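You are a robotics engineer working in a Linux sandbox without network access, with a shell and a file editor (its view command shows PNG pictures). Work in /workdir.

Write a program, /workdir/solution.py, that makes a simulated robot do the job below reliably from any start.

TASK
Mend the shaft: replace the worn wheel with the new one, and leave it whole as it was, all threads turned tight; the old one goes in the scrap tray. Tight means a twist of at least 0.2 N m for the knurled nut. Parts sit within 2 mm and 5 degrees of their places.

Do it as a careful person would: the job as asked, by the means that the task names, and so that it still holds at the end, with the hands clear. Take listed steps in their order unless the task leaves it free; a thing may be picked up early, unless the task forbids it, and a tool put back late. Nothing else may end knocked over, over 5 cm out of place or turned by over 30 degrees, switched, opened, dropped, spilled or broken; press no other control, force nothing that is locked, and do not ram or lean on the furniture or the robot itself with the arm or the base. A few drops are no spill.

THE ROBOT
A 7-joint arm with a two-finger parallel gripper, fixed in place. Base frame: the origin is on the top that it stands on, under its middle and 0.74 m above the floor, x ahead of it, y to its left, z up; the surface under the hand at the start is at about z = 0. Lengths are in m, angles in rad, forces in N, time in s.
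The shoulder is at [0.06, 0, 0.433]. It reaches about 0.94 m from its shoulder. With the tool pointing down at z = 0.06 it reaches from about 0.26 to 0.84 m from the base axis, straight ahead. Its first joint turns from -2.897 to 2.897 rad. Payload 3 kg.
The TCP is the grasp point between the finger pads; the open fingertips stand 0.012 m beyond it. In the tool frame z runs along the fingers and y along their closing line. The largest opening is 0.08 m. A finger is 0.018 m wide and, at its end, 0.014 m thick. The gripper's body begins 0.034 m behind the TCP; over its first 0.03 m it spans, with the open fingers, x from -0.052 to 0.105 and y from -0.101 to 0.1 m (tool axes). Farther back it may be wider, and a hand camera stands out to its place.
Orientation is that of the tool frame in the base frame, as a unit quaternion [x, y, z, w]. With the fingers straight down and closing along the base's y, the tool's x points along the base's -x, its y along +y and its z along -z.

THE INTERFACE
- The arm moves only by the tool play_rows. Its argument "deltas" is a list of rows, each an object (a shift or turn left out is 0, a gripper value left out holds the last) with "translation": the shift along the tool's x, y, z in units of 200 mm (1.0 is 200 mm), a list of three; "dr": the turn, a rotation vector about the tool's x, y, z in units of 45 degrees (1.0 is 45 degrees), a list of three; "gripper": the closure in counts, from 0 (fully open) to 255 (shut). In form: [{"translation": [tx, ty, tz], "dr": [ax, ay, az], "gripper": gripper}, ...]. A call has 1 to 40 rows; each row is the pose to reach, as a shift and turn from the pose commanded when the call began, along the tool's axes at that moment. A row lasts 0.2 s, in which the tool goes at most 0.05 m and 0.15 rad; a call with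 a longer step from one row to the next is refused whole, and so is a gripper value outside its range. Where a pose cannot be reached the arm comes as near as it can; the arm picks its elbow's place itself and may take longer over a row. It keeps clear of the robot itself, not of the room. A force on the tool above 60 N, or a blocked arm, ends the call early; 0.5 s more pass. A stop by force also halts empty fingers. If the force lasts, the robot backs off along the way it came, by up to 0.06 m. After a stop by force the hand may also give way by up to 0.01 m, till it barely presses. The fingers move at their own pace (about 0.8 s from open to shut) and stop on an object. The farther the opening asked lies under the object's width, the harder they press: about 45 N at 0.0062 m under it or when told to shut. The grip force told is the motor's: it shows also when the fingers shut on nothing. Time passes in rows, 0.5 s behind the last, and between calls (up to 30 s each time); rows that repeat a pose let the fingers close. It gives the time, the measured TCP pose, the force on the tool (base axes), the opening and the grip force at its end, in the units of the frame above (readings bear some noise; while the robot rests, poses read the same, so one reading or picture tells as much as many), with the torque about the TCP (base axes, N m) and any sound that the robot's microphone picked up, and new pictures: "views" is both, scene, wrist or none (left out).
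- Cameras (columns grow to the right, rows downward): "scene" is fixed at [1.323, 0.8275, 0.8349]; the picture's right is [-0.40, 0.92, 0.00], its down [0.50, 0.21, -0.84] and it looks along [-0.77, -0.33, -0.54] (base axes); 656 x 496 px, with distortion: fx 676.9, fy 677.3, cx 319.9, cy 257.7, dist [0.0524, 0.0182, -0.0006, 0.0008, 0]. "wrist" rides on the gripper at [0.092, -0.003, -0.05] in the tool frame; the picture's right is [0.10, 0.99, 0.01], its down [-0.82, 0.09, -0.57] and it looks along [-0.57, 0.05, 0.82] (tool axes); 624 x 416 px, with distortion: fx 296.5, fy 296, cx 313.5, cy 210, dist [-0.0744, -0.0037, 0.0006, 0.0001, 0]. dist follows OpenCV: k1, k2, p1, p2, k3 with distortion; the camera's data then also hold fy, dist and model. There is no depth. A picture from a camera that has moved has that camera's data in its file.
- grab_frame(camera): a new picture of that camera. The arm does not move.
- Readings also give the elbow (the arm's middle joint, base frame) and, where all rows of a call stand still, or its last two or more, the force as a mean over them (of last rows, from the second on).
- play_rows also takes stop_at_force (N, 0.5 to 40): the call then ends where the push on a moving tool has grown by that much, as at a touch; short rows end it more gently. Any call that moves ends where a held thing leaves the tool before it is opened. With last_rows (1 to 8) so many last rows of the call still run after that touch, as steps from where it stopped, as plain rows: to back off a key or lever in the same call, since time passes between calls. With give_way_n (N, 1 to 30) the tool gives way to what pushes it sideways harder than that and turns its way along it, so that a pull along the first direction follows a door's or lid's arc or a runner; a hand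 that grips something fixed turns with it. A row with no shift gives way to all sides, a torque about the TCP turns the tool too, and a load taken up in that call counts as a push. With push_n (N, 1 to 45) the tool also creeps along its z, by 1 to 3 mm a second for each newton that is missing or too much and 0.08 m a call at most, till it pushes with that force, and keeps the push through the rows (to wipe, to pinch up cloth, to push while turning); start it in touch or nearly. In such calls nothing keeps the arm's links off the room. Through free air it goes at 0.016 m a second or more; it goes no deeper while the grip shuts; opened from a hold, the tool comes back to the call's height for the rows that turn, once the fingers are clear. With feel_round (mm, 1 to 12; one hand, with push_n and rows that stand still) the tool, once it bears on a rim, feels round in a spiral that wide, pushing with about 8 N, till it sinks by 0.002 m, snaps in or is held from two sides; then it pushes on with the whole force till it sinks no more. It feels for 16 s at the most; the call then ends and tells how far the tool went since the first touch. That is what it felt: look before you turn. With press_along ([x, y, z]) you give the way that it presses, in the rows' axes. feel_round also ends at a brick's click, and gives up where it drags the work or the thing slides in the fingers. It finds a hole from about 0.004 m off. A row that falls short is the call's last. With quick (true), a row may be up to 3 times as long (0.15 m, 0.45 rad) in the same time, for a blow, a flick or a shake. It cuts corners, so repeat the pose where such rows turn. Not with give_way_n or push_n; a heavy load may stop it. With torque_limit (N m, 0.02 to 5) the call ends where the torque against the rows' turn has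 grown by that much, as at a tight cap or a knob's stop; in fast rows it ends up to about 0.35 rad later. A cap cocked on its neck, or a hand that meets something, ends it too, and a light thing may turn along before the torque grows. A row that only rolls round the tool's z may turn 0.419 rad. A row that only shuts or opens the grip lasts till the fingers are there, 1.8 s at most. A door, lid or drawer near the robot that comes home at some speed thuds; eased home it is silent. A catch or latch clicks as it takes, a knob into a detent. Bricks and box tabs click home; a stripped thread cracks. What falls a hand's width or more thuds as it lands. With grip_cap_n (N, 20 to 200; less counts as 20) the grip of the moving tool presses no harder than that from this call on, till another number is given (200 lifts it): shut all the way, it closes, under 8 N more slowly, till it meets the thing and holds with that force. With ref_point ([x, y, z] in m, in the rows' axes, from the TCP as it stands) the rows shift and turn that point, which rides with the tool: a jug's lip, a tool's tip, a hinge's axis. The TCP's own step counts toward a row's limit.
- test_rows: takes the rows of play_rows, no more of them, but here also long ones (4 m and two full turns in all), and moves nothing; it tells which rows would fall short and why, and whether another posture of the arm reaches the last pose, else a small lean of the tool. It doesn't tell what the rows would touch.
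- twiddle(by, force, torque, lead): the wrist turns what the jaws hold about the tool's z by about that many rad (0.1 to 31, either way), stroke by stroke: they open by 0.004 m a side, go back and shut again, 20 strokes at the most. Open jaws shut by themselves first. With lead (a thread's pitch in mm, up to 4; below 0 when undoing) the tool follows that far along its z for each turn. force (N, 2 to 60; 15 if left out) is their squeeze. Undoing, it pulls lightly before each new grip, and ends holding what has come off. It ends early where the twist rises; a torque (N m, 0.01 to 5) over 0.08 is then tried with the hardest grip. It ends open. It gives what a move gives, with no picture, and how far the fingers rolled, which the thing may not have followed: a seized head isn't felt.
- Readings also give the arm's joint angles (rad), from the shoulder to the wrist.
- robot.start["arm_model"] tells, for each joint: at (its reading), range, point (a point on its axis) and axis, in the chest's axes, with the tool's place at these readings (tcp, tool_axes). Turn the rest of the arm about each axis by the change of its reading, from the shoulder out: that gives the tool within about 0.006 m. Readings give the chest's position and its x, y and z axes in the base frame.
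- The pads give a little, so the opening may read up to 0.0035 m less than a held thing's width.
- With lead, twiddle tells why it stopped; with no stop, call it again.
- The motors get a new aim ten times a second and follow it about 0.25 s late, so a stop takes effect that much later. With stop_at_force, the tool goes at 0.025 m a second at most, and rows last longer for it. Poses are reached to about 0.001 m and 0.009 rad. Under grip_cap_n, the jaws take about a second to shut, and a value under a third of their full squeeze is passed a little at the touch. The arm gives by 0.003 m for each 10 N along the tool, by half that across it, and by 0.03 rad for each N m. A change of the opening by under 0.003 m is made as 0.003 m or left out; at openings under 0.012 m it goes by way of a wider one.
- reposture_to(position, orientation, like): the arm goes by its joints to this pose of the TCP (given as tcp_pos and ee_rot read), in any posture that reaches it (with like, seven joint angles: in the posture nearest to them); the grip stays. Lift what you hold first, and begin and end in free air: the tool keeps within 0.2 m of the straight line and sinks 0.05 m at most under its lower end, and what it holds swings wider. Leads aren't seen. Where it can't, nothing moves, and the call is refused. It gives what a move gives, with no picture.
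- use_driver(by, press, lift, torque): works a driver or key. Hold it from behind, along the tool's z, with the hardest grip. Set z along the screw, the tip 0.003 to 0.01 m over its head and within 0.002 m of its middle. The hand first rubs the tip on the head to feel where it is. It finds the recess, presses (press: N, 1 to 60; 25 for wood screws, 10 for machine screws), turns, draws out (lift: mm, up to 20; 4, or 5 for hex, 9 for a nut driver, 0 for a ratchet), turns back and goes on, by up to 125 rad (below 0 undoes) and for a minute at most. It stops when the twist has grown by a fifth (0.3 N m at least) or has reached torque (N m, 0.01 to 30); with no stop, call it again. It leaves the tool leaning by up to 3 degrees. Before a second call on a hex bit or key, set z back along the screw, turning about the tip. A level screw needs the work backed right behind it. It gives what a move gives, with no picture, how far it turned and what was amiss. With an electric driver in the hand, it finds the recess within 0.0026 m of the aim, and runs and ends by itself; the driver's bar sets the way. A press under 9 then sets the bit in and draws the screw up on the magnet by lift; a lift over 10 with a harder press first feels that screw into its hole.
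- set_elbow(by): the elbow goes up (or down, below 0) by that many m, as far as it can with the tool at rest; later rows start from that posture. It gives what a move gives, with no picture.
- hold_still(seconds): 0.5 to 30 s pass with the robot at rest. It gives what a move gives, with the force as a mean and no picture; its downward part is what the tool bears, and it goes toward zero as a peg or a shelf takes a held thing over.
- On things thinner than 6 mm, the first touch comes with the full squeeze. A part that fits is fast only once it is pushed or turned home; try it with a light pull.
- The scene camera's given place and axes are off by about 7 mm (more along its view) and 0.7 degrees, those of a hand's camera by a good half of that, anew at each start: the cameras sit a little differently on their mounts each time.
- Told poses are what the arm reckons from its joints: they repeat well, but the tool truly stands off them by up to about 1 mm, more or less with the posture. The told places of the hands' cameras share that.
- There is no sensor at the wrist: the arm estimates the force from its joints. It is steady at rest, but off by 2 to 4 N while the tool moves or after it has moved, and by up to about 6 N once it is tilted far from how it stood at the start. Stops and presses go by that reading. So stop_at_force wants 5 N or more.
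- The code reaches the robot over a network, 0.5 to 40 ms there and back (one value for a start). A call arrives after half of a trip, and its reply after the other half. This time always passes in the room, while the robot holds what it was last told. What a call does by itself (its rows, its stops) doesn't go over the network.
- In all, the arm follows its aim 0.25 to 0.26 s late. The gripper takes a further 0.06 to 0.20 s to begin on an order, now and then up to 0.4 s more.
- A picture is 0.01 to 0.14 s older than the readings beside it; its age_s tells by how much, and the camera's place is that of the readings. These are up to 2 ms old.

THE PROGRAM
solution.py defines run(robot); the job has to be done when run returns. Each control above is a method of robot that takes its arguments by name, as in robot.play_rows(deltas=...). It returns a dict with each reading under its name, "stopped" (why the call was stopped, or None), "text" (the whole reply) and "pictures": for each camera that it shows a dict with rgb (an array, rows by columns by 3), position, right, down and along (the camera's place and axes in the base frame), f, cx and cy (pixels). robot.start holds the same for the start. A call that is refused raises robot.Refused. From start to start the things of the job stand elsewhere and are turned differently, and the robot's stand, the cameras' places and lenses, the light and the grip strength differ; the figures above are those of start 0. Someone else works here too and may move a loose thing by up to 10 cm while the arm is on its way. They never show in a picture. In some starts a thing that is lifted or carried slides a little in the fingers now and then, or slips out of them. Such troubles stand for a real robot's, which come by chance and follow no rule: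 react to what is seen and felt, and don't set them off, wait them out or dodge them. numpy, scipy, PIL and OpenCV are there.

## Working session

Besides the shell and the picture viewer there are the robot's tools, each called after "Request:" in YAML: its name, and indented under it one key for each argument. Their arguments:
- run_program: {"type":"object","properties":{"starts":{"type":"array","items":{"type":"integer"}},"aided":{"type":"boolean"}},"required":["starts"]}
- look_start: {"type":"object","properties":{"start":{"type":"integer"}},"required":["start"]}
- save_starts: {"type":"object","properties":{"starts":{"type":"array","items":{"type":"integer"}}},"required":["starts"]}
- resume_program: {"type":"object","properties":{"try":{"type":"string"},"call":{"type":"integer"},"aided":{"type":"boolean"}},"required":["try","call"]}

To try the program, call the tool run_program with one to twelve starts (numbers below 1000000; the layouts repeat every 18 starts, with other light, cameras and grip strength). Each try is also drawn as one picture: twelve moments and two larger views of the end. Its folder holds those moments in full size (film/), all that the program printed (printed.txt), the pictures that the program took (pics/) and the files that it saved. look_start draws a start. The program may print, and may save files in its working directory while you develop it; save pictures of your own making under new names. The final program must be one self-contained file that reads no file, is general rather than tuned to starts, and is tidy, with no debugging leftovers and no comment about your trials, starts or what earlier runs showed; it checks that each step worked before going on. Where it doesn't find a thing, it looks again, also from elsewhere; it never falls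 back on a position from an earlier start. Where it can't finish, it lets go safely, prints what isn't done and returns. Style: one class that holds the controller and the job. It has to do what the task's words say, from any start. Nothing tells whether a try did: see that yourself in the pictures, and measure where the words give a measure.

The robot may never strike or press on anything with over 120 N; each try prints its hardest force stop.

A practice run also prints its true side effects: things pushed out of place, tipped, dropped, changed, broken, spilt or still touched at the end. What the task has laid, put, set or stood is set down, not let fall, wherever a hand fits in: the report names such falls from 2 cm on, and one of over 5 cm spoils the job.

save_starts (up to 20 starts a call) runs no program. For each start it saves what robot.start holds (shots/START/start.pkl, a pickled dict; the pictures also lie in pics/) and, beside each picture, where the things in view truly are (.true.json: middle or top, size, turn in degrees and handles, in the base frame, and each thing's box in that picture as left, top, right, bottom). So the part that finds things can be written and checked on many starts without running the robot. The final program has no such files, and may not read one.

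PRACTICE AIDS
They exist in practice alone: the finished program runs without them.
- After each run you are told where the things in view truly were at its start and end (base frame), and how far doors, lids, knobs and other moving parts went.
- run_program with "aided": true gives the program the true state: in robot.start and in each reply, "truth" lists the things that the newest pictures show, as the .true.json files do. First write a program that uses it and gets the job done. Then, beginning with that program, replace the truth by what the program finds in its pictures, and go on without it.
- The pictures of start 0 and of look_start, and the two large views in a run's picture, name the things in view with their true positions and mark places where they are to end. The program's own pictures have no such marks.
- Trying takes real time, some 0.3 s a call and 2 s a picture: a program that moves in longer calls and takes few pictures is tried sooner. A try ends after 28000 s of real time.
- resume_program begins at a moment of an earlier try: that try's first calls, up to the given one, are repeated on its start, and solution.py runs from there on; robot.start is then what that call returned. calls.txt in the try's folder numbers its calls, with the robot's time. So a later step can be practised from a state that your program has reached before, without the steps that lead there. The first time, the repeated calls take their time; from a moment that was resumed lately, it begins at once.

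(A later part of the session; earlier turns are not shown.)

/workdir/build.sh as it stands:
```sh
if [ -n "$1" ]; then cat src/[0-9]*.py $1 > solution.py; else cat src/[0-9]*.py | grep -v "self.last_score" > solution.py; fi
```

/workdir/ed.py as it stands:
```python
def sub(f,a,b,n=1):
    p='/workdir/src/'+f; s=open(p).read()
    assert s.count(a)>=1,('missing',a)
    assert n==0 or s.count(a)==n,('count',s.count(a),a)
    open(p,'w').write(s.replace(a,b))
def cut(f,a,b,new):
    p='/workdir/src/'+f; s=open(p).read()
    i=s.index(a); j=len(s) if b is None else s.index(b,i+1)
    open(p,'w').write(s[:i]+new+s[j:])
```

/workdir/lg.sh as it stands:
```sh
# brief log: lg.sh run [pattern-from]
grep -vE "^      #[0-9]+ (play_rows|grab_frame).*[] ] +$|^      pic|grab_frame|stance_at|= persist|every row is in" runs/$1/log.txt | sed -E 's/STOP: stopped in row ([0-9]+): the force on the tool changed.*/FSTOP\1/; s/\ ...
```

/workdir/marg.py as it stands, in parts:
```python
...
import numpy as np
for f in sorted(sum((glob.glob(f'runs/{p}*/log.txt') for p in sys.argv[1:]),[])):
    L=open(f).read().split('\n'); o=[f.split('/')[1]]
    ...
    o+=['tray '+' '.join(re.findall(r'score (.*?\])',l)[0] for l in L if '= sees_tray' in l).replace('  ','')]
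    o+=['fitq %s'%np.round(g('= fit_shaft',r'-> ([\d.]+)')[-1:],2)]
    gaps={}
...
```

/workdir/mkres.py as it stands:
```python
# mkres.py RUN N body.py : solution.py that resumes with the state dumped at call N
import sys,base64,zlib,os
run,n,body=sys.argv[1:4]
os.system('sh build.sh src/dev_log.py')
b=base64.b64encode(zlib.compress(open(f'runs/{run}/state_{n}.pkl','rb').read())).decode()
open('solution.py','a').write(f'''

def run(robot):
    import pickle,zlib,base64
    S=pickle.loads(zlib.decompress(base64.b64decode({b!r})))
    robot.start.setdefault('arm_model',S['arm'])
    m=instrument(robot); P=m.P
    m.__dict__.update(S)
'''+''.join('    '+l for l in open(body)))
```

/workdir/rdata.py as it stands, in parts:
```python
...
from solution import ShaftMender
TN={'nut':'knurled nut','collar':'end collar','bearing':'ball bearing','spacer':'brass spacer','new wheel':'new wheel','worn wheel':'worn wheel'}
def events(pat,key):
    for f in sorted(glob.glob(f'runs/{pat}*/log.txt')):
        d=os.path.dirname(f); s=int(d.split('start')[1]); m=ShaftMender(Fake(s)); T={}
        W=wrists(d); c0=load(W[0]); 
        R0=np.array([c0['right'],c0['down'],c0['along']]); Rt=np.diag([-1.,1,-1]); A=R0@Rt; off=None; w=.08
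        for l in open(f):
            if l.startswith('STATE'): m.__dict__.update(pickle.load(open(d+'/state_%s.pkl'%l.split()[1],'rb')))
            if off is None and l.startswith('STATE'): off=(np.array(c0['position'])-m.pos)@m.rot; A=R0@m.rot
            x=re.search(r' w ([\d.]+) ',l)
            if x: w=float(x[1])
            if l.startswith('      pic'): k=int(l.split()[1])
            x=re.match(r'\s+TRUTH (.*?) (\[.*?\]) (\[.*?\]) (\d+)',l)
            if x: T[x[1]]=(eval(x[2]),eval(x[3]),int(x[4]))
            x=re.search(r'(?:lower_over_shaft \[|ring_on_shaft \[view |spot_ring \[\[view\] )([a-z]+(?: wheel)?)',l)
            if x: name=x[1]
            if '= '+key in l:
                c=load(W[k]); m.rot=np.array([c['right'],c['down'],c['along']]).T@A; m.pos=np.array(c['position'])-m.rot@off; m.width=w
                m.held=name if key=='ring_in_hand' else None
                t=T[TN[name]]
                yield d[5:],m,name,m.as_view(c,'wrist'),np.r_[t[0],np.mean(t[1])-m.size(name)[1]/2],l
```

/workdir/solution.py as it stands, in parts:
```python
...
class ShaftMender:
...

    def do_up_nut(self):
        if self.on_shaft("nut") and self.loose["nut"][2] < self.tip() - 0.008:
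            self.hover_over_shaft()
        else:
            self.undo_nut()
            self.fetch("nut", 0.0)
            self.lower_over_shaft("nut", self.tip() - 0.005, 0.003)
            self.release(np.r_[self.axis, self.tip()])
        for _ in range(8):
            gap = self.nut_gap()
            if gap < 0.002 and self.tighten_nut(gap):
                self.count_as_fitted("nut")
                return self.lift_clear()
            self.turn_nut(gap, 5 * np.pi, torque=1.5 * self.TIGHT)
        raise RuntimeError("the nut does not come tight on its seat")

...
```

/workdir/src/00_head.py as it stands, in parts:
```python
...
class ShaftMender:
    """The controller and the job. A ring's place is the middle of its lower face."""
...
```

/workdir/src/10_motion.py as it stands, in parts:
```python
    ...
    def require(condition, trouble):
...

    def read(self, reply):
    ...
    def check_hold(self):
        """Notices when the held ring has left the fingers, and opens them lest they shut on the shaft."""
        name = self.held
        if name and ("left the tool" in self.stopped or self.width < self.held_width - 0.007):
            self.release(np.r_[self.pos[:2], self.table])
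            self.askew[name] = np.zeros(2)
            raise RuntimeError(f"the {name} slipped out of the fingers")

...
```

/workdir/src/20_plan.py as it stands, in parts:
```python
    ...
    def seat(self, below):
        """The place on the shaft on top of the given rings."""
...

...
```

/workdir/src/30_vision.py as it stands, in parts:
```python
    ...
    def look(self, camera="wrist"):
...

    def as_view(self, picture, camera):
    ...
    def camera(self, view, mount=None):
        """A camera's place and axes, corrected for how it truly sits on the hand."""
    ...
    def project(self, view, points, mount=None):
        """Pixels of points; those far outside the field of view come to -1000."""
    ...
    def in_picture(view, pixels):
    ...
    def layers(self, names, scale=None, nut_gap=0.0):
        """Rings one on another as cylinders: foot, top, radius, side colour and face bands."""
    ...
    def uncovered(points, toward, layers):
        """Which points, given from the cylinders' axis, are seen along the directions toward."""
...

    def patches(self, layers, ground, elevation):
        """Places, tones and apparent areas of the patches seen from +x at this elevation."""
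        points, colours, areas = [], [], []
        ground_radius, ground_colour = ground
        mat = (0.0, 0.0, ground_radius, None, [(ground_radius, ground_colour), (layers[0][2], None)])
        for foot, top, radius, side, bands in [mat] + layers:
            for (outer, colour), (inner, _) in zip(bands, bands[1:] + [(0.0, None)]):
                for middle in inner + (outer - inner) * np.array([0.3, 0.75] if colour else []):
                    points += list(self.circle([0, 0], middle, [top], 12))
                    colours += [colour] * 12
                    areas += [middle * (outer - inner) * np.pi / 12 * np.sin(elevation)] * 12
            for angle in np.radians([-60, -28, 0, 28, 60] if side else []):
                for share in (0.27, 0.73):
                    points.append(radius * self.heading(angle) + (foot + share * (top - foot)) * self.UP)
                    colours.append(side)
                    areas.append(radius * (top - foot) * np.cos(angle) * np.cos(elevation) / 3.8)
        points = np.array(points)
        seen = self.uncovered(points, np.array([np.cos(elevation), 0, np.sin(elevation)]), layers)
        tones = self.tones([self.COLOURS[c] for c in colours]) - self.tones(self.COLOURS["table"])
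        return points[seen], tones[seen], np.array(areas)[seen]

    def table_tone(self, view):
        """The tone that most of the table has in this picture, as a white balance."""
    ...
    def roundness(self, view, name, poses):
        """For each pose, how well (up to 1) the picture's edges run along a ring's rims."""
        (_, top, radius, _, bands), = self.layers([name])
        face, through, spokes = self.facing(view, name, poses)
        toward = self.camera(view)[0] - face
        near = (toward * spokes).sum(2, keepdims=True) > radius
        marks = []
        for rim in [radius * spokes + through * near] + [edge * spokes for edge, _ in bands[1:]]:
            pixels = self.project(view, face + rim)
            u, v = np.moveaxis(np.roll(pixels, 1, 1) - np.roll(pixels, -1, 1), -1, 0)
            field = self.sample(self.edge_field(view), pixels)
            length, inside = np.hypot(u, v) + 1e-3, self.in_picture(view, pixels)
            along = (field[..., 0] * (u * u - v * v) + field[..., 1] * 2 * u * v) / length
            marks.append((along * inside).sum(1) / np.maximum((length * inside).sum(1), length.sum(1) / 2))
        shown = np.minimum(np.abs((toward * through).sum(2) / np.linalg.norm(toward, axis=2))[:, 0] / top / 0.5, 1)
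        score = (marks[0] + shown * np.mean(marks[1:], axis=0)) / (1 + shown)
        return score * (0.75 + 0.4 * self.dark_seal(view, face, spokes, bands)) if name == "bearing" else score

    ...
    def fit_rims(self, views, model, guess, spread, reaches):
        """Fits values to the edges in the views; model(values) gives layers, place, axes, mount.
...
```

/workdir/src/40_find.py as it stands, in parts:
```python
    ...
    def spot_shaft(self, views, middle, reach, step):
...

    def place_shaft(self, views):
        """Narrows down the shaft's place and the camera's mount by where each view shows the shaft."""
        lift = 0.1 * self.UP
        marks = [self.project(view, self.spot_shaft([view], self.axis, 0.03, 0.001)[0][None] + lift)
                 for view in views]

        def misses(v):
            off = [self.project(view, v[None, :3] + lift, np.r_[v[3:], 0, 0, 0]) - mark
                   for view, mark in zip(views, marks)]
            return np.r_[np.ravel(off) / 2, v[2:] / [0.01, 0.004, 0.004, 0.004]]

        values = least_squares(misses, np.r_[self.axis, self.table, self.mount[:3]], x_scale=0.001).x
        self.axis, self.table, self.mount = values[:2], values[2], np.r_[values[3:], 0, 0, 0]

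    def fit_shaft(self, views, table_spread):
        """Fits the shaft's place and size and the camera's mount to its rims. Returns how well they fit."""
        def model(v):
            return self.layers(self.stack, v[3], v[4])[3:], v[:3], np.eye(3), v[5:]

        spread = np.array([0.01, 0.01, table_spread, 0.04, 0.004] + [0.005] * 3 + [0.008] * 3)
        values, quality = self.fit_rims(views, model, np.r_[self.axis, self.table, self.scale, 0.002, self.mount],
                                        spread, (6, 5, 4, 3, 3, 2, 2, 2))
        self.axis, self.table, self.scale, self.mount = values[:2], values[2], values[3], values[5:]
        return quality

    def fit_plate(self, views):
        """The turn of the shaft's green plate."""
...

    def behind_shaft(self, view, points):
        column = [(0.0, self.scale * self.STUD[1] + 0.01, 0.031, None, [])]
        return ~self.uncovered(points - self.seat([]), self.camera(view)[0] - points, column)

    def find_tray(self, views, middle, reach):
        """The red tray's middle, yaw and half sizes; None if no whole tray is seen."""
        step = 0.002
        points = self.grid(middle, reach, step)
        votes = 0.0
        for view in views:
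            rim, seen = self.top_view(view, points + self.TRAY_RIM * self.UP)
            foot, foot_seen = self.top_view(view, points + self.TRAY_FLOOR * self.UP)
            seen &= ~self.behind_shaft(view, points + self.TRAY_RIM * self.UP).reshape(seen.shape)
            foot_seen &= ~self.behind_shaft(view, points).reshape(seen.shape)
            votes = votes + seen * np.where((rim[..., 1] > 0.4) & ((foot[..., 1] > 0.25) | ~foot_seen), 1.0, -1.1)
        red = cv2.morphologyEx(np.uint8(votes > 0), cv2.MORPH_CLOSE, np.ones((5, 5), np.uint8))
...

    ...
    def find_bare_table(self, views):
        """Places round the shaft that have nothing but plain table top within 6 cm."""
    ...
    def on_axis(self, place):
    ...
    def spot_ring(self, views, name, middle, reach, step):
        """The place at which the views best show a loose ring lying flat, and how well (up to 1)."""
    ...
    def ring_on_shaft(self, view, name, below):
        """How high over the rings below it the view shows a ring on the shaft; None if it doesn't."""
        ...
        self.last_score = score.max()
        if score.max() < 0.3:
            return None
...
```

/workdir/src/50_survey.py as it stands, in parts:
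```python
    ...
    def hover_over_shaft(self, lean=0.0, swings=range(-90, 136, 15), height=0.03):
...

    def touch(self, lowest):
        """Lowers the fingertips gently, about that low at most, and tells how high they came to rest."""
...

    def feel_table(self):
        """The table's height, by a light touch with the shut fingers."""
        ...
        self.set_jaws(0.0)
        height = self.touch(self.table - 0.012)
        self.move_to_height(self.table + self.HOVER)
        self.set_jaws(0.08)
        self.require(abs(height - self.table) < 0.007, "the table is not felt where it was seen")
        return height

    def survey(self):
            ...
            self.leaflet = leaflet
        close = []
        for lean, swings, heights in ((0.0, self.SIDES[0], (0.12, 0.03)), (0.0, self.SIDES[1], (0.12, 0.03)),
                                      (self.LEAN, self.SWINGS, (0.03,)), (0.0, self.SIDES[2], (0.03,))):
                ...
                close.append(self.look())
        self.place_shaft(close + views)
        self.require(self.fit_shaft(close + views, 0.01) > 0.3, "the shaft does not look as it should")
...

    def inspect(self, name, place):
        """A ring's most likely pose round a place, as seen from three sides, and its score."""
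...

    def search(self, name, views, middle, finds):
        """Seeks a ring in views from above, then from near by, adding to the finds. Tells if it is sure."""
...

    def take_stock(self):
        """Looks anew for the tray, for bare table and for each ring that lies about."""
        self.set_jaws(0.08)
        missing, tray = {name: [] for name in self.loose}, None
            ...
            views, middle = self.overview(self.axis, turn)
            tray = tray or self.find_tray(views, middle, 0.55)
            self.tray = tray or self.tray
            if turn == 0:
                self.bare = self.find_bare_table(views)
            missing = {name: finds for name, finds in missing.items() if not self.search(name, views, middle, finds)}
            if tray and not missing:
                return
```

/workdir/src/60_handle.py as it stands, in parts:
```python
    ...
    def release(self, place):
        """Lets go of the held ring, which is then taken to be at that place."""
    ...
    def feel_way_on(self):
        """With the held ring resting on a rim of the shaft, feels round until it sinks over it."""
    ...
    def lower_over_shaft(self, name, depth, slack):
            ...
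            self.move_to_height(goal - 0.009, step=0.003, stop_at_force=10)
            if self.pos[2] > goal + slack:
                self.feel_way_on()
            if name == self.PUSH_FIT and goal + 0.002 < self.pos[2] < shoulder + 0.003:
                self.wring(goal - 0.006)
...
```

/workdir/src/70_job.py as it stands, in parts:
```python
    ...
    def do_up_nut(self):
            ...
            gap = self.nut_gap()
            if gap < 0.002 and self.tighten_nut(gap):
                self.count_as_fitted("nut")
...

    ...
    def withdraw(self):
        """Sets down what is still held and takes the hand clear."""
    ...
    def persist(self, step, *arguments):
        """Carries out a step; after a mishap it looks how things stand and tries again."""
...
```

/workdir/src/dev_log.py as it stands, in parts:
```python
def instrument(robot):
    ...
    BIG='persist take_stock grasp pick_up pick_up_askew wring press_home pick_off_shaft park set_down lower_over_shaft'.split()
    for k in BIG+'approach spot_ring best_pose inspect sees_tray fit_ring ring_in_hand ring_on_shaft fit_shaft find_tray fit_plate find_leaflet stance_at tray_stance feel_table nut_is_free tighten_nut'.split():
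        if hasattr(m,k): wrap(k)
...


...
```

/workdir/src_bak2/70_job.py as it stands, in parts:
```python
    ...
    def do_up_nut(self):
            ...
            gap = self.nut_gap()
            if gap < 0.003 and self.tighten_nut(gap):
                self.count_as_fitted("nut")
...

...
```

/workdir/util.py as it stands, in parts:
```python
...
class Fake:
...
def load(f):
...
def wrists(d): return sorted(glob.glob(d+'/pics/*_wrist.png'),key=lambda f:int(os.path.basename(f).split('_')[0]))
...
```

View /workdir/v/a.png

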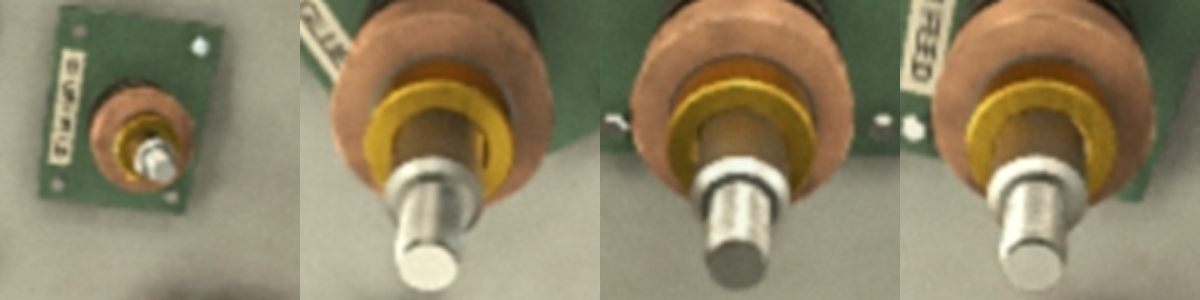

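```bash
cd /workdir && python3 - <<'E'
from ed import *
sub('30_vision.py','''            length, inside = np.hypot(u, v) + 1e-3, self.in_picture(view, pixels)
''','''            length, inside = np.hypot(u, v) + 1e-3, self.in_picture(view, pixels)
            if self.on_axis(poses).any():
                inside &= ~self.behind(view, face + rim, self.layers(["boss"]))
''')
sub('30_vision.py','''    def patches(self''','''    def behind(self, view, points, layers):
        """Which points are hidden by cylinders that stand where the shaft does."""
        flat = points.reshape(-1, 3)
        seen = self.uncovered(flat - self.seat([]), self.camera(view)[0] - flat, layers)
        return ~seen.reshape(points.shape[:-1])

    def patches(self''')
cut('40_find.py','    def behind_shaft','    def find_tray','''    def behind_shaft(self, view, points):
        """Which points the shaft may hide, with whatever sits on it."""
        return self.behind(view, points, [(0.0, self.scale * self.STUD[1] + 0.01, 0.031, None, [])])

''')
sub('10_motion.py','''            self.release(np.r_[self.pos[:2], self.table])
''','''            self.release(self.seat(self.stack) if self.on_axis(self.pos) else np.r_[self.pos[:2], self.table])
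''')
E
sh build.sh src/dev_log.py; cat > t_os.py <<'E'
from rdata import *
import collections,sys
S=collections.defaultdict(list)
order=['new wheel','spacer','bearing','collar','nut']
for pat in sys.argv[1:]:
  for d,m,name,view,t,l in events(pat,'ring_on_shaft'):
    if name=='nut':
        m.ring_on_shaft(view,'nut',[n for n in m.stack if n!='nut']); S['nut'].append(m.last_score); continue
    g=m.ring_on_shaft(view,name,m.stack); S[name].append(m.last_score); S[name+' gap'].append(g*100)
    nx=order[order.index(name)+1]
    m.ring_on_shaft(view,nx,m.stack+[name]); S['no '+nx].append(m.last_score)
for k in sorted(S): a=np.sort(S[k]); print(k,len(a),a[:3].round(2),np.median(a).round(2),a[-3:].round(2))
E
python3 t_os.py 028 034 039
cat > t_sv.py <<'E'
from rdata import *
import sys
for d in sorted(sum((glob.glob(f'runs/{p}*') for p in sys.argv[1:]),[])):
    s=int(d.split('start')[1]); m=ShaftMender(Fake(s)); W=wrists(d); c0=load(W[0])
    off=(np.array(c0['position'])-m.pos)@m.rot; A=np.array([c0['right'],c0['down'],c0['along']])@m.rot
    L=open(d+'/log.txt').read(); k=int(re.findall(r'pic (\d+)',L[:L.index('= fit_shaft')])[-1])
    F=pickle.load(open(d+'/state_%s.pkl'%re.findall(r'STATE (\d+)',L)[1],'rb'))
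    def V(k):
        c=load(W[k]); m.rot=np.array([c['right'],c['down'],c['along']]).T@A; m.pos=np.array(c['position'])-m.rot@off
        return m.as_view(c,'wrist')
    if k!=10: print(d,'k',k)
    views=[V(i) for i in range(k-5,k+1)]+[V(i) for i in (range(k-9,k-5) if k in(10,14) else range(1,5))]
    m.axis=m.spot_shaft(views[6:],F['axis'],.04,.004)[0][:2]
    e=lambda:'%s %s'%((np.r_[m.axis-F['axis'],m.table-F['table']]*1e3).round(1),((m.mount-F['mount'])[:3]*1e3).round(1))
    m.place_shaft(views); a=e(); q=m.fit_shaft(views,.01)
    print(d[5:],'sc %.3f'%F['scale'],(F['mount']*1e3).round(0),'|',a,'|',e(),'%.2f'%q)
E
python3 t_sv.py 039
```

```text
bearing 34 [0.6  0.61 0.65] 0.77 [0.85 0.85 0.87]
bearing gap 34 [-0.25 -0.11 -0.11] -0.0 [0.05 0.07 0.15]
collar 34 [0.62 0.63 0.63] 0.69 [0.77 0.78 0.79]
collar gap 34 [-0.23 -0.23 -0.21] -0.11 [-0.04 -0.02  0.07]
new wheel 34 [0.72 0.73 0.75] 0.81 [0.84 0.85 0.86]
new wheel gap 34 [-0.19 -0.19 -0.17] -0.09 [0.01 0.02 0.05]
no bearing 34 [0.   0.15 0.17] 0.22 [0.29 0.29 0.3 ]
no collar 34 [0. 0. 0.] 0.0 [0.02 0.02 0.06]
no nut 34 [0. 0. 0.] 0.26 [0.32 0.34 0.48]
no spacer 34 [0. 0. 0.] 0.0 [0. 0. 0.]
nut 189 [0.49 0.49 0.49] 0.71 [0.87 0.88 0.91]
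spacer 34 [0.64 0.68 0.68] 0.75 [0.82 0.85 0.89]
spacer gap 34 [-0.31 -0.27 -0.25] -0.16 [-0.03 -0.03  0.  ]
039_start102 sc 1.034 [-3.  4.  3.  6. -4.  5.] | [-0.6 -0.6  3.8] [ 1.   1.6 -2. ] | [-0.   0.  -1.1] [ 0.1 -0.3 -0.1] 0.63
039_start113 sc 0.998 [ -3.   4.   1.   6.   7. -10.] | [ 0.1 -0.   0.6] [-0.6  1.8 -0.3] | [ 0.  -0.1 -1.8] [ 0.1 -0.7 -0.2] 0.48
039_start142 sc 0.996 [ 2.  2.  6.  3. -6.  5.] | [1.2 0.  1.4] [ 0.4  1.6 -2. ] | [ 0.1  0.  -0.5] [-0.  -0.2 -0.2] 0.52
039_start144 sc 1.004 [-1.  0.  4.  6.  3.  2.] | [-1.1 -0.2  1.3] [-0.4  2.4 -2.4] | [-0.1  0.   1.3] [-0.   0.7  0. ] 0.63
039_start149 sc 1.002 [-6. -0.  3. 10. -2.  1.] | [-0.4 -0.2  1. ] [ 0.7  2.7 -1. ] | [-0. -0. -2.] [ 0.  -0.4 -0.1] 0.61
039_start152 sc 1.028 [ 1. -0.  3. -1. -2. -2.] | [-0.3 -1.   0.9] [ 0.5  0.2 -1.6] | [ 0.  -0.3  1.6] [-0.   1.1  0.7] 0.55
039_start50 sc 1.018 [ 4.  1.  7.  3. -7.  6.] | [ 0.2 -0.3  2. ] [ 1.4  2.  -2.5] | [ 0.   0.  -0.4] [ 0.  -0.1  0. ] 0.58
039_start54 sc 1.002 [  2.  -2. -10.   4.  -5.  -1.] | [ 0.5 -0.6  2.4] [1.  1.2 4.4] | [ 0.  -0.   0.1] [0.1 0.1 0.1] 0.63
039_start66 sc 1.034 [-0. -1. -3.  9. -5.  4.] | [-0.3 -0.4  4.9] [0.9 3.4 1.1] | [-0.  0. -2.] [ 0.2 -0.5 -0.1] 0.62
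039_start70 sc 0.997 [ 2. -4.  1.  7. -3.  2.] | [0.8 0.2 3.7] [0.2 3.  0.1] | [ 0.  -0.   0.8] [0.  0.4 0.1] 0.62
039_start73 sc 1.018 [ 1. -1.  8.  3. -1.  0.] | [-0.2  1.2  8.6] [-1.8  6.1 -6.8] | [0.2 0.9 7.7] [-1.3  6.8 -7.8] 0.39
039_start84 sc 1.038 [ 0. -0. -9. -2. -6. -2.] | [ 0.  -1.1  4.7] [ 0.8 -0.1  1.6] | [-0.1  0.1 -2.8] [ 0.1 -1.3 -0.3] 0.59
```

```bash
cd /workdir && grep -n "def behind\|0.3:" src/30_vision.py src/40_find.py; python3 - <<'E'
from ed import *
sub('40_find.py','if score.max() < 0.3:','if score.max() < self.SEEN:')
cut('40_find.py','    def place_shaft','    def fit_shaft','''    def place_shaft(self, views, table_spread):
        """Narrows down the shaft's place and the camera's mount by where each view shows the shaft."""
        lift = 0.1 * self.UP
        marks = [self.project(view, self.spot_shaft([view], self.axis, 0.03, 0.001)[0][None] + lift)
                 for view in views]

        def misses(v):
            off = [self.project(view, v[None, :3] + lift, np.r_[v[3:], 0, 0, 0]) - mark
                   for view, mark in zip(views, marks)]
            return np.r_[np.ravel(off) / 2, (v[2] - self.table) / table_spread, v[3:] / 0.006]

        values = least_squares(misses, np.r_[self.axis, self.table, self.mount[:3]], x_scale=0.001).x
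        self.axis, self.table, self.mount = values[:2], values[2], np.r_[values[3:], 0, 0, 0]

''')
cut('50_survey.py','        self.place_shaft(close + views)','    def inspect','''        self.measure(close, views, 0.01)
        self.table = self.feel_table()
        self.measure(close, views, 1e-5)

    def measure(self, close, views, table_spread):
        """Measures the shaft and finds the things round it, with the table's height known that well."""
        self.mount, self.scale = np.zeros(6), 1.0
        self.place_shaft(close + views, table_spread)
        self.require(self.fit_shaft(close + views, table_spread) > 0.3, "the shaft does not look as it should")
        self.plate_yaw = self.fit_plate(close + views)
        self.tray = self.find_tray(views, self.axis, 0.5)
        self.bare = self.find_bare_table(views)
        self.loose["new wheel"], score = self.spot_ring(views, "new wheel", self.axis, 0.5, 0.003)
        if score < self.SEEN or self.tray is None:
            self.take_stock()

''')
sub('50_survey.py','abs(height - self.table) < 0.007','abs(height - self.table) < 0.01')
E
sh build.sh src/dev_log.py; sed -i 's/m.place_shaft(views); a=e(); q=m.fit_shaft(views,.01)/m.table=F["table"]; m.place_shaft(views,1e-5); a=e(); q=m.fit_shaft(views,1e-5)/' t_sv.py; python3 t_sv.py 039 034 | cut -c1-150
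```

```text
src/30_vision.py:103:    def behind(self, view, points, layers):
src/40_find.py:104:    def behind_shaft(self, view, points):
src/40_find.py:273:        if score.max() < 0.3:
034_start19 sc 1.022 [ -3.   2.   2.   1. -11.  -7.] | [ 0. -0.  0.] [ 2.   0.9 -2.2] | [ 0.  0. -0.] [ 0.1  0.  -0. ] 0.67
034_start20 sc 0.970 [ 1.  1.  4. -4. -8. 10.] | [-0.7 -0.7 -0. ] [ 0.9  0.7 -1.8] | [-0.  -0.1 -0. ] [ 0.   0.1 -0. ] 0.52
034_start25 sc 0.974 [-3.  0. -7.  7. -2.  7.] | [-0.7 -1.   0. ] [ 0.6  2.  -3.5] | [-0.  0.  0.] [ 0.   0.2 -0.2] 0.61
034_start27 sc 1.016 [-2. -3. -2.  9. -3.  2.] | [-0.4 -0.8  0. ] [0.6 2.  0.3] | [-0.  -0.1 -0. ] [0.  0.5 0.3] 0.61
034_start28 sc 0.986 [-2. -0. -5.  5. -4.  2.] | [-0.3  0.4 -0. ] [0.9 0.9 2.2] | [-0.  0. -0.] [0.1 0.1 0.1] 0.52
034_start30 sc 1.036 [-5. -2. -2.  4. -9. -6.] | [-0.5 -0.7  0. ] [2.2 0.7 0.3] | [-0.1  0.1 -0. ] [0.2 1.  1.1] 0.50
034_start32 sc 1.012 [-2.  1. -0.  6. -3.  0.] | [ 0.  -0.1 -0. ] [1.3 1.3 1.6] | [ 0.  0. -0.] [0.1 0.1 0.1] 0.61
034_start36 sc 1.001 [ 4. -1. -3.  6. -1.  6.] | [ 0.1 -0.3  0. ] [-0.1  1.  -0.1] | [ 0. -0.  0.] [-0. -0.  0.] 0.51
034_start39 sc 1.011 [-3.  2. -1. 11. -2. -3.] | [-0.6 -0.1  0. ] [1.  2.  1.8] | [-0.  0.  0.] [0.1 0.1 0.1] 0.58
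034_start40 sc 0.992 [ 2.  0.  6.  7. -0.  0.] | [-0.8  0.7  0. ] [ 0.   2.7 -3.5] | [-0. -0.  0.] [ 0.   0.1 -0.1] 0.59
034_start41 sc 1.002 [-3. -2.  6.  3. -7. -0.] | [-0.3 -0.8 -0. ] [ 1.7  2.6 -1.6] | [-0.  -0.1 -0. ] [0.1 0.4 0.1] 0.61
034_start53 sc 1.011 [-3. -1. -5.  7. -7.  1.] | [ 0.2 -0.8  0. ] [1.5 1.7 3.3] | [ 0. -0. -0.] [0.1 0.3 0.2] 0.55
039_start102 sc 1.034 [-3.  4.  3.  6. -4.  5.] | [-0.8 -0.7  0. ] [ 1.   0.5 -0.5] | [-0.2  0.3 -0. ] [0.3 1.3 1.7] 0.60
039_start113 sc 0.998 [ -3.   4.   1.   6.   7. -10.] | [-0.7 -0.1 -0. ] [-0.7  1.7 -0.4] | [ 0.  0. -0.] [-0.1  0.1  0.1] 0.46
039_start142 sc 0.996 [ 2.  2.  6.  3. -6.  5.] | [-0.4  0.  -0. ] [ 1.   1.2 -1.7] | [-0.  0. -0.] [0.  0.3 0.1] 0.53
039_start144 sc 1.004 [-1.  0.  4.  6.  3.  2.] | [-1.1 -0.3  0. ] [-0.6  1.6 -2. ] | [-0.1  0.   0. ] [0.  0.2 0. ] 0.62
039_start149 sc 1.002 [-6. -0.  3. 10. -2.  1.] | [-0.8 -0.4  0. ] [ 0.6  2.5 -0.1] | [-0.  0. -0.] [0.1 0.6 0.3] 0.62
039_start152 sc 1.028 [ 1. -0.  3. -1. -2. -2.] | [-0.1 -0.7  0. ] [ 0.9  0.  -1.1] | [ 0.  -0.1  0. ] [0.1 0.9 0.9] 0.51
039_start50 sc 1.018 [ 4.  1.  7.  3. -7.  6.] | [ 0.3 -0.6  0. ] [ 1.7  1.8 -1.8] | [ 0. -0. -0.] [0.1 0.1 0.2] 0.58
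039_start54 sc 1.002 [  2.  -2. -10.   4.  -5.  -1.] | [ 0.3 -0.6  0. ] [1.1 0.3 2.6] | [0. 0. 0.] [0.  0.1 0.1] 0.63
039_start66 sc 1.034 [-0. -1. -3.  9. -5.  4.] | [-0.8 -0.9  0. ] [0.6 1.4 1.3] | [-0.1  0.  -0. ] [-0.   0.9  0.5] 0.61
039_start70 sc 0.997 [ 2. -4.  1.  7. -3.  2.] | [ 0.  -0.1  0. ] [ 0.2  1.8 -0. ] | [0. 0. 0.] [0.  0.1 0.1] 0.63
039_start73 sc 1.018 [ 1. -1.  8.  3. -1.  0.] | [-0.6  1.1  0. ] [-1.9  2.5 -6.1] | [-0.4  0.9  0. ] [-1.8  2.2 -3. ] 0.32
039_start84 sc 1.038 [ 0. -0. -9. -2. -6. -2.] | [-2.  -0.4  0. ] [  1.8   0.3 -11. ] | [-0.3 -0.   0. ] [ 0.6  1.7 -1.4] 0.45
```

```bash
cd /workdir && sed '/e=lambda/,$d' t_sv.py > t_sv2.py && cat >> t_sv2.py <<'E'
    out=[]
    for v in views:
        p,sc=m.spot_shaft([v],m.axis,.03,.001)
        r=m.project(v,p[None]+.1*m.UP)-m.project(v,np.r_[F['axis'],F['table']+.1*F['scale']][None],F['mount'])
        out.append('%s%.2f'%(r[0].round(0).astype(int),sc))
    print(d[5:],' '.join(out)); print('   tone',' '.join(str(m.table_tone(v).round(2)) for v in views[:7]))
E
python3 t_sv2.py 039_start73 039_start84 039_start102 039_start66
```

```text
039_start102 [ 0 -1]0.60 [-1  0]0.62 [ 0 -2]0.73 [ 0 -1]0.70 [-3 -3]0.33 [ 0 -1]0.68 [-1  0]0.76 [0 0]0.61 [1 0]0.32 [ 1 -1]0.60
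   tone [2.41 0.08 0.21] [2.41 0.08 0.21] [2.32 0.08 0.21] [2.36 0.08 0.21] [2.29 0.08 0.21] [2.37 0.08 0.21] [2.4  0.08 0.21]
039_start66 [-1 -1]0.66 [ 0 -1]0.68 [ 0 -1]0.84 [ 0 -1]0.78 [-1 -2]0.35 [ 0 -2]0.73 [-1 -1]0.86 [0 0]0.62 [0 0]0.58 [ 0 -1]0.69
   tone [ 2.46 -0.22 -0.11] [ 2.48 -0.22 -0.11] [ 2.38 -0.23 -0.1 ] [ 2.37 -0.23 -0.1 ] [ 2.34 -0.22 -0.11] [ 2.44 -0.22 -0.1 ] [ 2.46 -0.23 -0.11]
039_start73 [ 1 -4]0.72 [ 4 -2]0.67 [ 0 -5]0.61 [ 2 -3]0.63 [ 26 -14]0.29 [ 1 -4]0.65 [ 0 -1]0.72 [ 0 -1]0.70 [1 2]0.78 [1 0]0.76
   tone [2.63 0.02 0.15] [2.6  0.02 0.15] [2.53 0.02 0.15] [2.54 0.02 0.15] [2.54 0.02 0.15] [2.58 0.02 0.15] [2.56 0.02 0.15]
039_start84 [0 0]0.67 [-1  1]0.69 [ 0 -1]0.84 [ 0 -1]0.83 [ 0 -2]0.25 [0 1]0.73 [-1 -1]0.86 [-2  1]0.54 [-1 -1]0.61 [-1  0]0.68
   tone [ 2.42 -0.14 -0.1 ] [ 2.5  -0.14 -0.1 ] [ 2.33 -0.14 -0.09] [ 2.3  -0.14 -0.1 ] [ 2.3  -0.14 -0.1 ] [ 2.43 -0.14 -0.1 ] [ 2.45 -0.14 -0.1 ]
```

```bash
cd /workdir && python3 - <<'E'
from ed import *
sub('40_find.py','''        marks = [self.project(view, self.spot_shaft([view], self.axis, 0.03, 0.001)[0][None] + lift)
                 for view in views]

        def misses(v):
            off = [self.project(view, v[None, :3] + lift, np.r_[v[3:], 0, 0, 0]) - mark
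                   for view, mark in zip(views, marks)]
            return np.r_[np.ravel(off) / 2, (v[2] - self.table) / table_spread, v[3:] / 0.006]
''','''        marks = [self.project(view, self.spot_shaft([view], self.axis, 0.03, 0.001)[0][None] + lift)
                 for view in views]

        def misses(v):
            off = np.ravel([self.project(view, v[None, :3] + lift, np.r_[v[3:], 0, 0, 0]) - mark
                            for view, mark in zip(views, marks)])
            return np.r_[1.5 * np.arctan(off / 3), (v[2] - self.table) / table_spread, v[3:] / 0.004]
''')
sub('40_find.py','(6, 5, 4, 3, 3, 2, 2, 2))','(6, 5, 4, 3, 3, 2, 2, 2) * 2)')
E
sh build.sh src/dev_log.py; sed '/e=lambda/,$d' t_sv.py > t_sv3.py && cat >> t_sv3.py <<'E'
    e=lambda:'%s %s'%((np.r_[m.axis-F['axis'],m.table-F['table']]*1e3).round(1),((m.mount-F['mount'])[:3]*1e3).round(1))
    m.place_shaft(views,.01); q1=m.fit_shaft(views,.01); a=(m.table-F['table'])*1e3
    m.table=F['table']; m.mount=np.zeros(6); m.place_shaft(views,1e-5); q=m.fit_shaft(views,1e-5)
    q0=float(re.findall(r'= fit_shaft.*-> ([\d.]+)',L)[-1])
    print(d[5:],'%.1f %.2f'%(a,q1),'|',e(),'%.3f %.2f (%+.2f)'%(m.scale-F['scale'],q,q-q0))
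E
(python3 t_sv3.py 039 & python3 t_sv3.py 034 & python3 t_sv3.py 028; wait) | sed 's/  */ /g'
```

```text
039_start102 -1.0 0.63 | [-0. -0. -0.] [0.1 0.1 0. ] -0.000 0.62 (-0.01)
039_start113 -1.8 0.48 | [ 0. 0. -0.] [-0. 0.1 0.2] 0.002 0.46 (-0.00)
039_start142 -0.8 0.53 | [-0. 0. -0.] [0.1 0.1 0. ] -0.001 0.52 (-0.01)
039_start144 1.3 0.64 | [0. 0. 0.] [-0. 0.1 -0.1] 0.001 0.64 (+0.00)
039_start149 -1.9 0.61 | [-0. 0. -0.] [0. 0.2 0.1] -0.000 0.61 (+0.00)
039_start152 2.1 0.57 | [-0. 0. 0.] [ 0.1 -0.2 -0.1] 0.000 0.55 (+0.00)
039_start50 -0.5 0.58 | [ 0. -0. -0.] [0. 0. 0.1] 0.000 0.57 (+0.01)
039_start54 0.0 0.63 | [-0. -0. 0.] [0.1 0. 0.1] -0.000 0.63 (-0.00)
039_start66 -2.0 0.61 | [-0. 0. -0.] [0.1 0.2 0.2] -0.001 0.62 (+0.00)
039_start70 0.8 0.62 | [0. 0. 0.] [ 0.1 0. -0. ] -0.000 0.62 (-0.00)
039_start73 8.2 0.46 | [ 0. -0.1 0. ] [-0.2 -0.2 -0.2] 0.005 0.53 (-0.01)
039_start84 -2.9 0.58 | [-0. 0. -0.] [0. 0.1 0.2] -0.000 0.58 (-0.01)
034_start19 -1.1 0.67 | [ 0. -0. -0.] [ 0. 0. -0.] 0.000 0.67 (-0.00)
034_start20 -0.7 0.53 | [-0. -0. -0.] [ 0. 0. -0.] 0.001 0.53 (+0.00)
034_start25 0.8 0.62 | [0. 0. 0.] [ 0. 0. -0.] 0.000 0.61 (-0.00)
034_start27 -0.3 0.60 | [-0. -0. 0.] [0. 0.1 0.1] -0.000 0.60 (-0.00)
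034_start28 -0.5 0.52 | [-0. 0. -0.] [0. 0.1 0.1] -0.000 0.52 (-0.00)
034_start30 -1.9 0.53 | [-0. 0. -0.] [0.1 0.2 0.2] -0.001 0.52 (-0.00)
034_start32 -1.0 0.61 | [-0. 0. -0.] [0. 0.1 0. ] -0.000 0.61 (-0.00)
034_start36 1.0 0.51 | [ 0.1 -0. 0. ] [-0. -0.1 -0.1] -0.000 0.51 (-0.01)
034_start39 1.7 0.59 | [ 0. -0. 0.] [0. 0.1 0. ] -0.000 0.58 (-0.00)
034_start40 2.2 0.62 | [0. 0. 0.] [ 0. -0. -0.1] 0.000 0.59 (+0.00)
034_start41 -0.5 0.64 | [-0. 0. -0.] [0.1 0. 0. ] 0.000 0.64 (-0.00)
034_start53 -0.8 0.56 | [ 0. -0. -0.] [0. 0.1 0.1] 0.000 0.56 (+0.01)
028_start18 0.8 0.66 | [-0. 0. 0.] [ 0. 0. -0.] 0.000 0.66 (+0.00)
028_start21 1.3 0.56 | [-0. -0. 0.] [0. 0. 0.1] 0.000 0.55 (-0.01)
028_start22 -1.3 0.56 | [-0. -0. -0.] [0. 0.1 0. ] -0.001 0.55 (-0.00)
028_start23 -1.4 0.65 | [-0. 0. -0.] [0.1 0.1 0.1] -0.000 0.65 (+0.00)
028_start24 0.5 0.60 | [-0. -0. 0.] [-0. 0.1 0.1] -0.000 0.60 (+0.00)
028_start26 1.6 0.52 | [-0. 0. 0.] [-0. -0.4 -0.3] 0.001 0.51 (-0.00)
028_start29 -0.1 0.69 | [0. 0. 0.] [-0. 0. -0.] 0.000 0.69 (-0.00)
028_start30 -1.7 0.54 | [-0. -0.1 -0. ] [0.1 0.3 0.4] -0.002 0.53 (-0.01)
028_start31 0.0 0.61 | [-0. 0. 0.] [0. 0.1 0.1] -0.000 0.60 (-0.00)
028_start33 0.8 0.54 | [0. 0. 0.] [ 0. -0.1 0. ] 0.001 0.54 (+0.00)
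028_start34 -0.2 0.57 | [-0. -0. -0.] [0.1 0.1 0.1] -0.002 0.58 (+0.00)
028_start35 -1.5 0.56 | [-0. 0.1 -0. ] [-0.1 0.6 0.2] -0.004 0.55 (-0.01)
```

```bash
cd /workdir && python3 - <<'E'
from ed import *
sub('50_survey.py','abs(height - self.table) < 0.01,','abs(height - self.table) < 0.012,')
sub('50_survey.py','self.touch(self.table - 0.012)','self.touch(self.table - 0.015)')
sub('dev_log.py',"nut_is_free tighten_nut'","nut_is_free tighten_nut nut_gap'")
E
sh lg.sh 039_start54 170 | grep -B8 -A12 "XX grasp the fingers missed" | grep -v "spot_ring \[V [nwbs]"; python3 - <<'E'
import re,glob,pickle,numpy as np
from util import *
from solution import ShaftMender
for d in sorted(glob.glob('runs/039*')):
    L=open(d+'/log.txt').read()
    if 'do_up_nut' not in L: continue
    L=L[L.index('persist [do_up_nut'):L.index('persist [scrap')]
    m=ShaftMender(Fake(0)); m.__dict__.update(pickle.load(open(d+'/state_%s.pkl'%re.findall(r'STATE (\d+)',L)[0],'rb')))
    face=m.seat(m.stack+['nut'])[2]; ls=L.split('\n')
    g=[float(re.search(r' t [\d.]+ \[.*?, .*?, (.*?)\]',ls[i+1])[1])-.012-face for i,l in enumerate(ls) if "'stop_at_force': 6" in l]
    print(d[5:],(np.array(g)*1e3).round(1),re.findall(r'tighten_nut.*-> (\w+)',L))
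E
```

```text
 = ring_on_shaft [view bearing ] -> 0.0001 0.1s score 0.55 
>> persist [fit collar]
STATE 237
>> pick_up [collar 0.7854]
 = approach [collar [ 0.426 0.4553 -0.0003] [0.7854 0.0000 0.2094 0.3840 0.5411]] -> [R 0.0000] 0.1s 
 = spot_ring [V collar [ 0.426 0.4553 -0.0003] 0.0150 0.0015] -> [[ 0.426 0.4553 -0.0003] 0.8443] 0.0s 
 = fit_ring [view collar [ 0.426 0.4553 -0.0003] [0.0030 0.0030 0.0003 0.0100 0.0100]] -> [[ 0.4258 0.4553 -0.0003] [-0.0013 -0.0003 1. ]] 0.0s 
>> grasp [collar [ 0.4258 0.4553 -0.0003] R 0.0000]
 XX grasp the fingers missed the collar
 XX pick_up the fingers missed the collar
!!! Trouble: the fingers missed the collar.
>> take_stock []
 TRUTH end collar [0.436, 0.402] [0.0, 0.011] 0
 = find_tray [V [0.2769 0.4055 0.4329] 0.5500] -> [[0.3302 0.575 ] 0.7328 [0.0839 0.0614]] 2.4s 
 = spot_ring [V collar [ 0.4258 0.4553 -0.0003] 0.0090 0.0030] -> [[ 0.4168 0.4463 -0.0003] 0.0000] 0.0s 
 = spot_ring [V collar [0.2769 0.4055 0.4329] 0.5100 0.0030] -> [[ 0.4329 0.4025 -0.0003] 0.7129] 0.6s 
>> pick_up [collar 0.7854]
 = approach [collar [ 0.4329 0.4025 -0.0003] [0.7854 0.0000 0.2094 0.3840 0.5411]] -> [R 0.0000] 0.1s 
 = spot_ring [V collar [ 0.4329 0.4025 -0.0003] 0.0150 0.0015] -> [[ 0.4359 0.401 -0.0003] 0.8403] 0.0s 
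039_start102 [10.6  6.3  1.9  0.8] ['False', 'True']
039_start113 [12.3  8.4  4.3  1. ] ['True']
039_start142 [9.2 5.2 0.7] ['True']
039_start144 [12.4  8.2  4.1  1. ] ['True']
039_start149 [12.1  8.2  4.   1. ] ['True']
039_start152 [13.6  9.6  5.3  1.4] ['True']
039_start50 [9.5 5.7 1.3 0.4] ['False', 'True']
039_start54 [12.8  8.6  4.2  1.1] ['True']
039_start66 [11.   6.6  2.2  1.1] ['True']
039_start70 [9.8 5.7 1.4] ['True']
039_start84 [10.1  5.7  1.5  0.3] ['False', 'True']
```

```bash
cd /workdir && python3 - <<'E'
from ed import *
sub('70_job.py','gap < 0.002 and','gap < 0.003 and')
E
cat > b2.py <<'E'
for n in ['spacer','worn wheel']:
    m.persist(m.lay_aside,n)
for n in ['new wheel','spacer','bearing','collar']:
    m.persist(m.fit,n)
m.persist(m.do_up_nut)
m.persist(m.scrap_worn_wheel)
m.withdraw()
E
python3 mkres.py 039_start73 197 b2.py
```

```text
(no output)
```

Request:
resume_program:
  try: "039_start73"
  call: 197
  aided: true

```text
start 73: the program ran to its end; ended at 998 s after 267 calls; force stops 0; side effects: none; picture: runs/040_start73/film.png
truly, at the start (base frame, m): belt pulley middle [0.481, 0.228, 0.039], turned 14.0 degrees; brass spacer middle [0.481, 0.228, 0.053], turned 14.0 degrees; new wheel middle [0.727, 0.256, 0.006], turned 160.0 degrees; brass spacer middle [0.481, 0.228, 0.085], turned 14.0 degrees; ball bearing middle [0.481, 0.228, 0.098], turned 14.0 degrees; end collar middle [0.481, 0.228, 0.109], turned 14.0 degrees; knurled nut middle [0.481, 0.228, 0.124], turned 126.0 degrees; worn wheel middle [0.481, 0.228, 0.069], turned 14.0 degrees; scrap tray top [0.671, 0.358, 0.001], turned 11.0 degrees
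truly, at the end (base frame, m): belt pulley middle [0.481, 0.228, 0.039], turned 14.0 degrees; brass spacer middle [0.481, 0.228, 0.053], turned 14.0 degrees; new wheel middle [0.481, 0.228, 0.069], turned -87.0 degrees; brass spacer middle [0.482, 0.228, 0.085], turned 164.0 degrees; ball bearing middle [0.482, 0.228, 0.098], turned -26.0 degrees; end collar middle [0.482, 0.228, 0.109], turned 29.0 degrees; knurled nut middle [0.481, 0.228, 0.123], turned 12.0 degrees; worn wheel middle [0.671, 0.36, 0.01], turned 61.0 degrees; scrap tray top [0.671, 0.358, 0.001], turned 11.0 degrees; scrap tray middle [0.671, 0.358, 0.012], turned 11.0 degrees; leaflet middle [0.42, 0.499, 0.134], turned 17.0 degrees
Trouble: the spacer slipped out of the fingers.
Trouble: the spacer slipped out of the fingers.
```

```bash
cd /workdir
python3 - <<'E'
from ed import *
cut('50_survey.py','        close = []\n','        self.measure(close, views, 0.01)','''        close = self.close_views()
''')
sub('50_survey.py','''    def touch(self''','''    def close_views(self):
        """Views of the shaft from near by, from several sides and heights."""
        left, right, front = self.SIDES
        views = []
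        for stance in ((0.0, left, 0.12), (0.0, left, 0.03), (0.0, right, 0.12), (0.0, right, 0.03),
                       (self.LEAN, self.SWINGS, 0.03), (0.0, front, 0.03)):
            self.hover_over_shaft(*stance)
            views.append(self.look())
        return views

    def touch(self''')
sub('50_survey.py','''    def take_stock(self):
        """Looks anew for the tray, for bare table and for each ring that lies about."""
''','''    def follow_shaft(self, views):
        """Measures the shaft's place anew if the views show that it has been moved."""
        def model(v):
            return self.layers(self.stack)[1:], np.r_[v, self.table], np.eye(3), self.mount

        place, score = self.spot_shaft(views, self.axis, 0.12, 0.002)
        if score < self.SEEN or np.linalg.norm(place[:2] - self.axis) < 0.005:
            return
        for name in filter(self.on_shaft, self.loose):
            self.loose[name][:2] = place[:2]
        self.axis = place[:2]
        views = self.close_views() + views
        self.axis = self.fit_rims(views, model, self.axis, np.full(2, 0.01), (5, 4, 3, 2, 2))[0]
        self.plate_yaw = self.fit_plate(views)

    def take_stock(self):
        """Looks anew for the shaft, the tray, bare table and each ring that lies about."""
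''')
sub('50_survey.py','''            tray = tray or self.find_tray(views, middle, 0.55)
            self.tray = tray or self.tray
            if turn == 0:
                self.bare = self.find_bare_table(views)
''','''            if turn == 0:
                self.follow_shaft(views)
                self.bare = self.find_bare_table(views)
            tray = tray or self.find_tray(views, middle, 0.55)
            self.tray = tray or self.tray
''')
sub('60_handle.py','''            if self.pos[2] > goal + slack:
                self.feel_way_on()
''','''            self.require(self.pos[2] > goal - 0.0075, f"the {name} finds no seat")
            if self.pos[2] > goal + slack:
                self.feel_way_on()
''')
E
sh build.sh src/dev_log.py; cat > t_fs.py <<'E'
from rdata import *
import sys
for d in sorted(sum((glob.glob(f'runs/{p}*') for p in sys.argv[1:]),[])):
    s=int(d.split('start')[1]); m=ShaftMender(Fake(s)); W=wrists(d); c0=load(W[0])
    off=(np.array(c0['position'])-m.pos)@m.rot; A=np.array([c0['right'],c0['down'],c0['along']])@m.rot
    def V(k):
        c=load(W[k]); m.rot=np.array([c['right'],c['down'],c['along']]).T@A; m.pos=np.array(c['position'])-m.rot@off
        return m.as_view(c,'wrist')
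    n=0
    for l in open(d+'/log.txt'):
        if l.startswith('>> persist'): step=l[12:-2]
        if l.startswith('STATE'): m.__dict__.update(pickle.load(open(d+'/state_%s.pkl'%l.split()[1],'rb'))); n=0
        if l.startswith('      pic'): k=int(l.split()[1])
        if l.startswith('>> take_stock') and n<1 and m.axis is not None:
            n+=1; m.held=None; m.width=.08
            if 'lay_' in step or 'undo' in step: m.stack=m.stack[:-1]
            p,sc=m.spot_shaft([V(i) for i in range(k+1,k+5)],m.axis,.12,.002)
            print(d[5:],step,((p[:2]-m.axis)*1e3).round(),'%.2f'%sc,end=' | ')
E
python3 t_fs.py 028 034 039
```

```text
028_start21 fit new wheel [ 0. -2.] 0.72 | 028_start21 fit spacer [0. 0.] 0.88 | 028_start23 do_up_nut [2. 0.] 0.73 | 028_start24 lay_aside worn wheel [-2.  0.] 0.71 | 028_start26 fit spacer [2. 0.] 0.87 | 028_start29 fit spacer [0. 0.] 0.87 | 028_start30 fit new wheel [ 0. -2.] 0.72 | 028_start35 fit bearing [2. 0.] 0.80 | 034_start20 fit new wheel [0. 0.] 0.72 | 034_start20 fit spacer [ 0. -2.] 0.86 | 034_start20 do_up_nut [ 0. -2.] 0.80 | 034_start30 undo_nut [0. 0.] 0.72 | 034_start32 lay_aside collar [0. 0.] 0.67 | 034_start36 undo_nut [0. 0.] 0.81 | 034_start39 fit spacer [0. 0.] 0.89 | 034_start40 lay_aside bearing [-2. -2.] 0.59 | 034_start40 fit spacer [0. 0.] 0.83 | 034_start53 lay_aside worn wheel [0. 0.] 0.71 | 034_start53 fit new wheel [ 2. -2.] 0.71 | 034_start53 fit bearing [0. 0.] 0.80 | 039_start152 fit spacer [0. 0.] 0.84 | 039_start54 fit collar [0. 0.] 0.80 | 039_start73 lay_aside bearing [0. 0.] 0.84 | 039_start73 lay_aside spacer [-2.  0.] 0.58 | 
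```

```bash
cd /workdir && grep -n "STATE\|>> persist" runs/039_start70/log.txt | paste - - | cut -c1-80 | head -4; cat > b2.py <<'E'
A=m.axis.copy()
def shift(d):
    print('axis error',((m.axis-A)*1e3).round(1)); m.axis=m.axis+np.array(d)
shift([.02,.01])
for n in ['collar','bearing','spacer','worn wheel']:
    m.persist(m.lay_aside,n)
shift([-.06,.03])
m.persist(m.fit,'new wheel')
shift([0,.008])
for n in ['spacer','bearing','collar']:
    m.persist(m.fit,n)
shift([0.04,0])
m.persist(m.do_up_nut)
shift([0,0])
m.persist(m.scrap_worn_wheel)
m.withdraw()
E
n=$(grep -A1 "persist \[lay_aside collar" runs/039_start70/log.txt | grep STATE | awk '{print $2}'); echo $n; python3 mkres.py 039_start70 $n b2.py
```

```text
1:>> persist [survey]	2:STATE 0
73:>> persist [undo_nut]	74:STATE 40
142:>> persist [lay_aside collar]	143:STATE 96
175:>> persist [lay_aside bearing]	176:STATE 112
96
```

Request:
resume_program:
  try: "039_start70"
  call: 96
  aided: true

```text
start 70: the program ran to its end; ended at 2596 s after 1076 calls; force stops 0; side effects: none; picture: runs/041_start70/film.png
truly, at the start (base frame, m): belt pulley middle [0.249, 0.403, 0.031], turned 59.0 degrees; brass spacer middle [0.249, 0.403, 0.045], turned 59.0 degrees; new wheel middle [0.43, 0.534, -0.001], turned -77.0 degrees; brass spacer middle [0.249, 0.403, 0.076], turned 59.0 degrees; ball bearing middle [0.249, 0.403, 0.088], turned 59.0 degrees; end collar middle [0.249, 0.403, 0.1], turned 59.0 degrees; knurled nut middle [0.249, 0.403, 0.114], turned -31.0 degrees; worn wheel middle [0.249, 0.403, 0.06], turned 59.0 degrees; scrap tray top [0.296, 0.622, -0.006], turned 53.0 degrees; leaflet middle [0.02, 0.585, 0.125], turned 59.0 degrees
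truly, at the end (base frame, m): belt pulley middle [0.249, 0.403, 0.031], turned 59.0 degrees; brass spacer middle [0.249, 0.403, 0.045], turned 59.0 degrees; new wheel middle [0.249, 0.403, 0.06], turned 83.0 degrees; brass spacer middle [0.249, 0.403, 0.076], turned 59.0 degrees; ball bearing middle [0.249, 0.403, 0.088], turned 80.0 degrees; end collar middle [0.249, 0.403, 0.1], turned 7.0 degrees; knurled nut middle [0.249, 0.403, 0.113], turned 136.0 degrees; worn wheel middle [0.296, 0.622, 0.003], turned 92.0 degrees; scrap tray top [0.296, 0.622, -0.006], turned 53.0 degrees; scrap tray middle [0.296, 0.622, 0.005], turned 53.0 degrees; leaflet middle [0.02, 0.585, 0.125], turned 59.0 degrees
axis error [0. 0.]
Trouble: the fingers missed the collar.
axis error [-0.2  0.4]
Trouble: the new wheel finds no seat.
axis error [-0.6  0.2]
Trouble: the spacer is not on its seat.
axis error [0.  1.2]
axis error [-0.   2.6]
```

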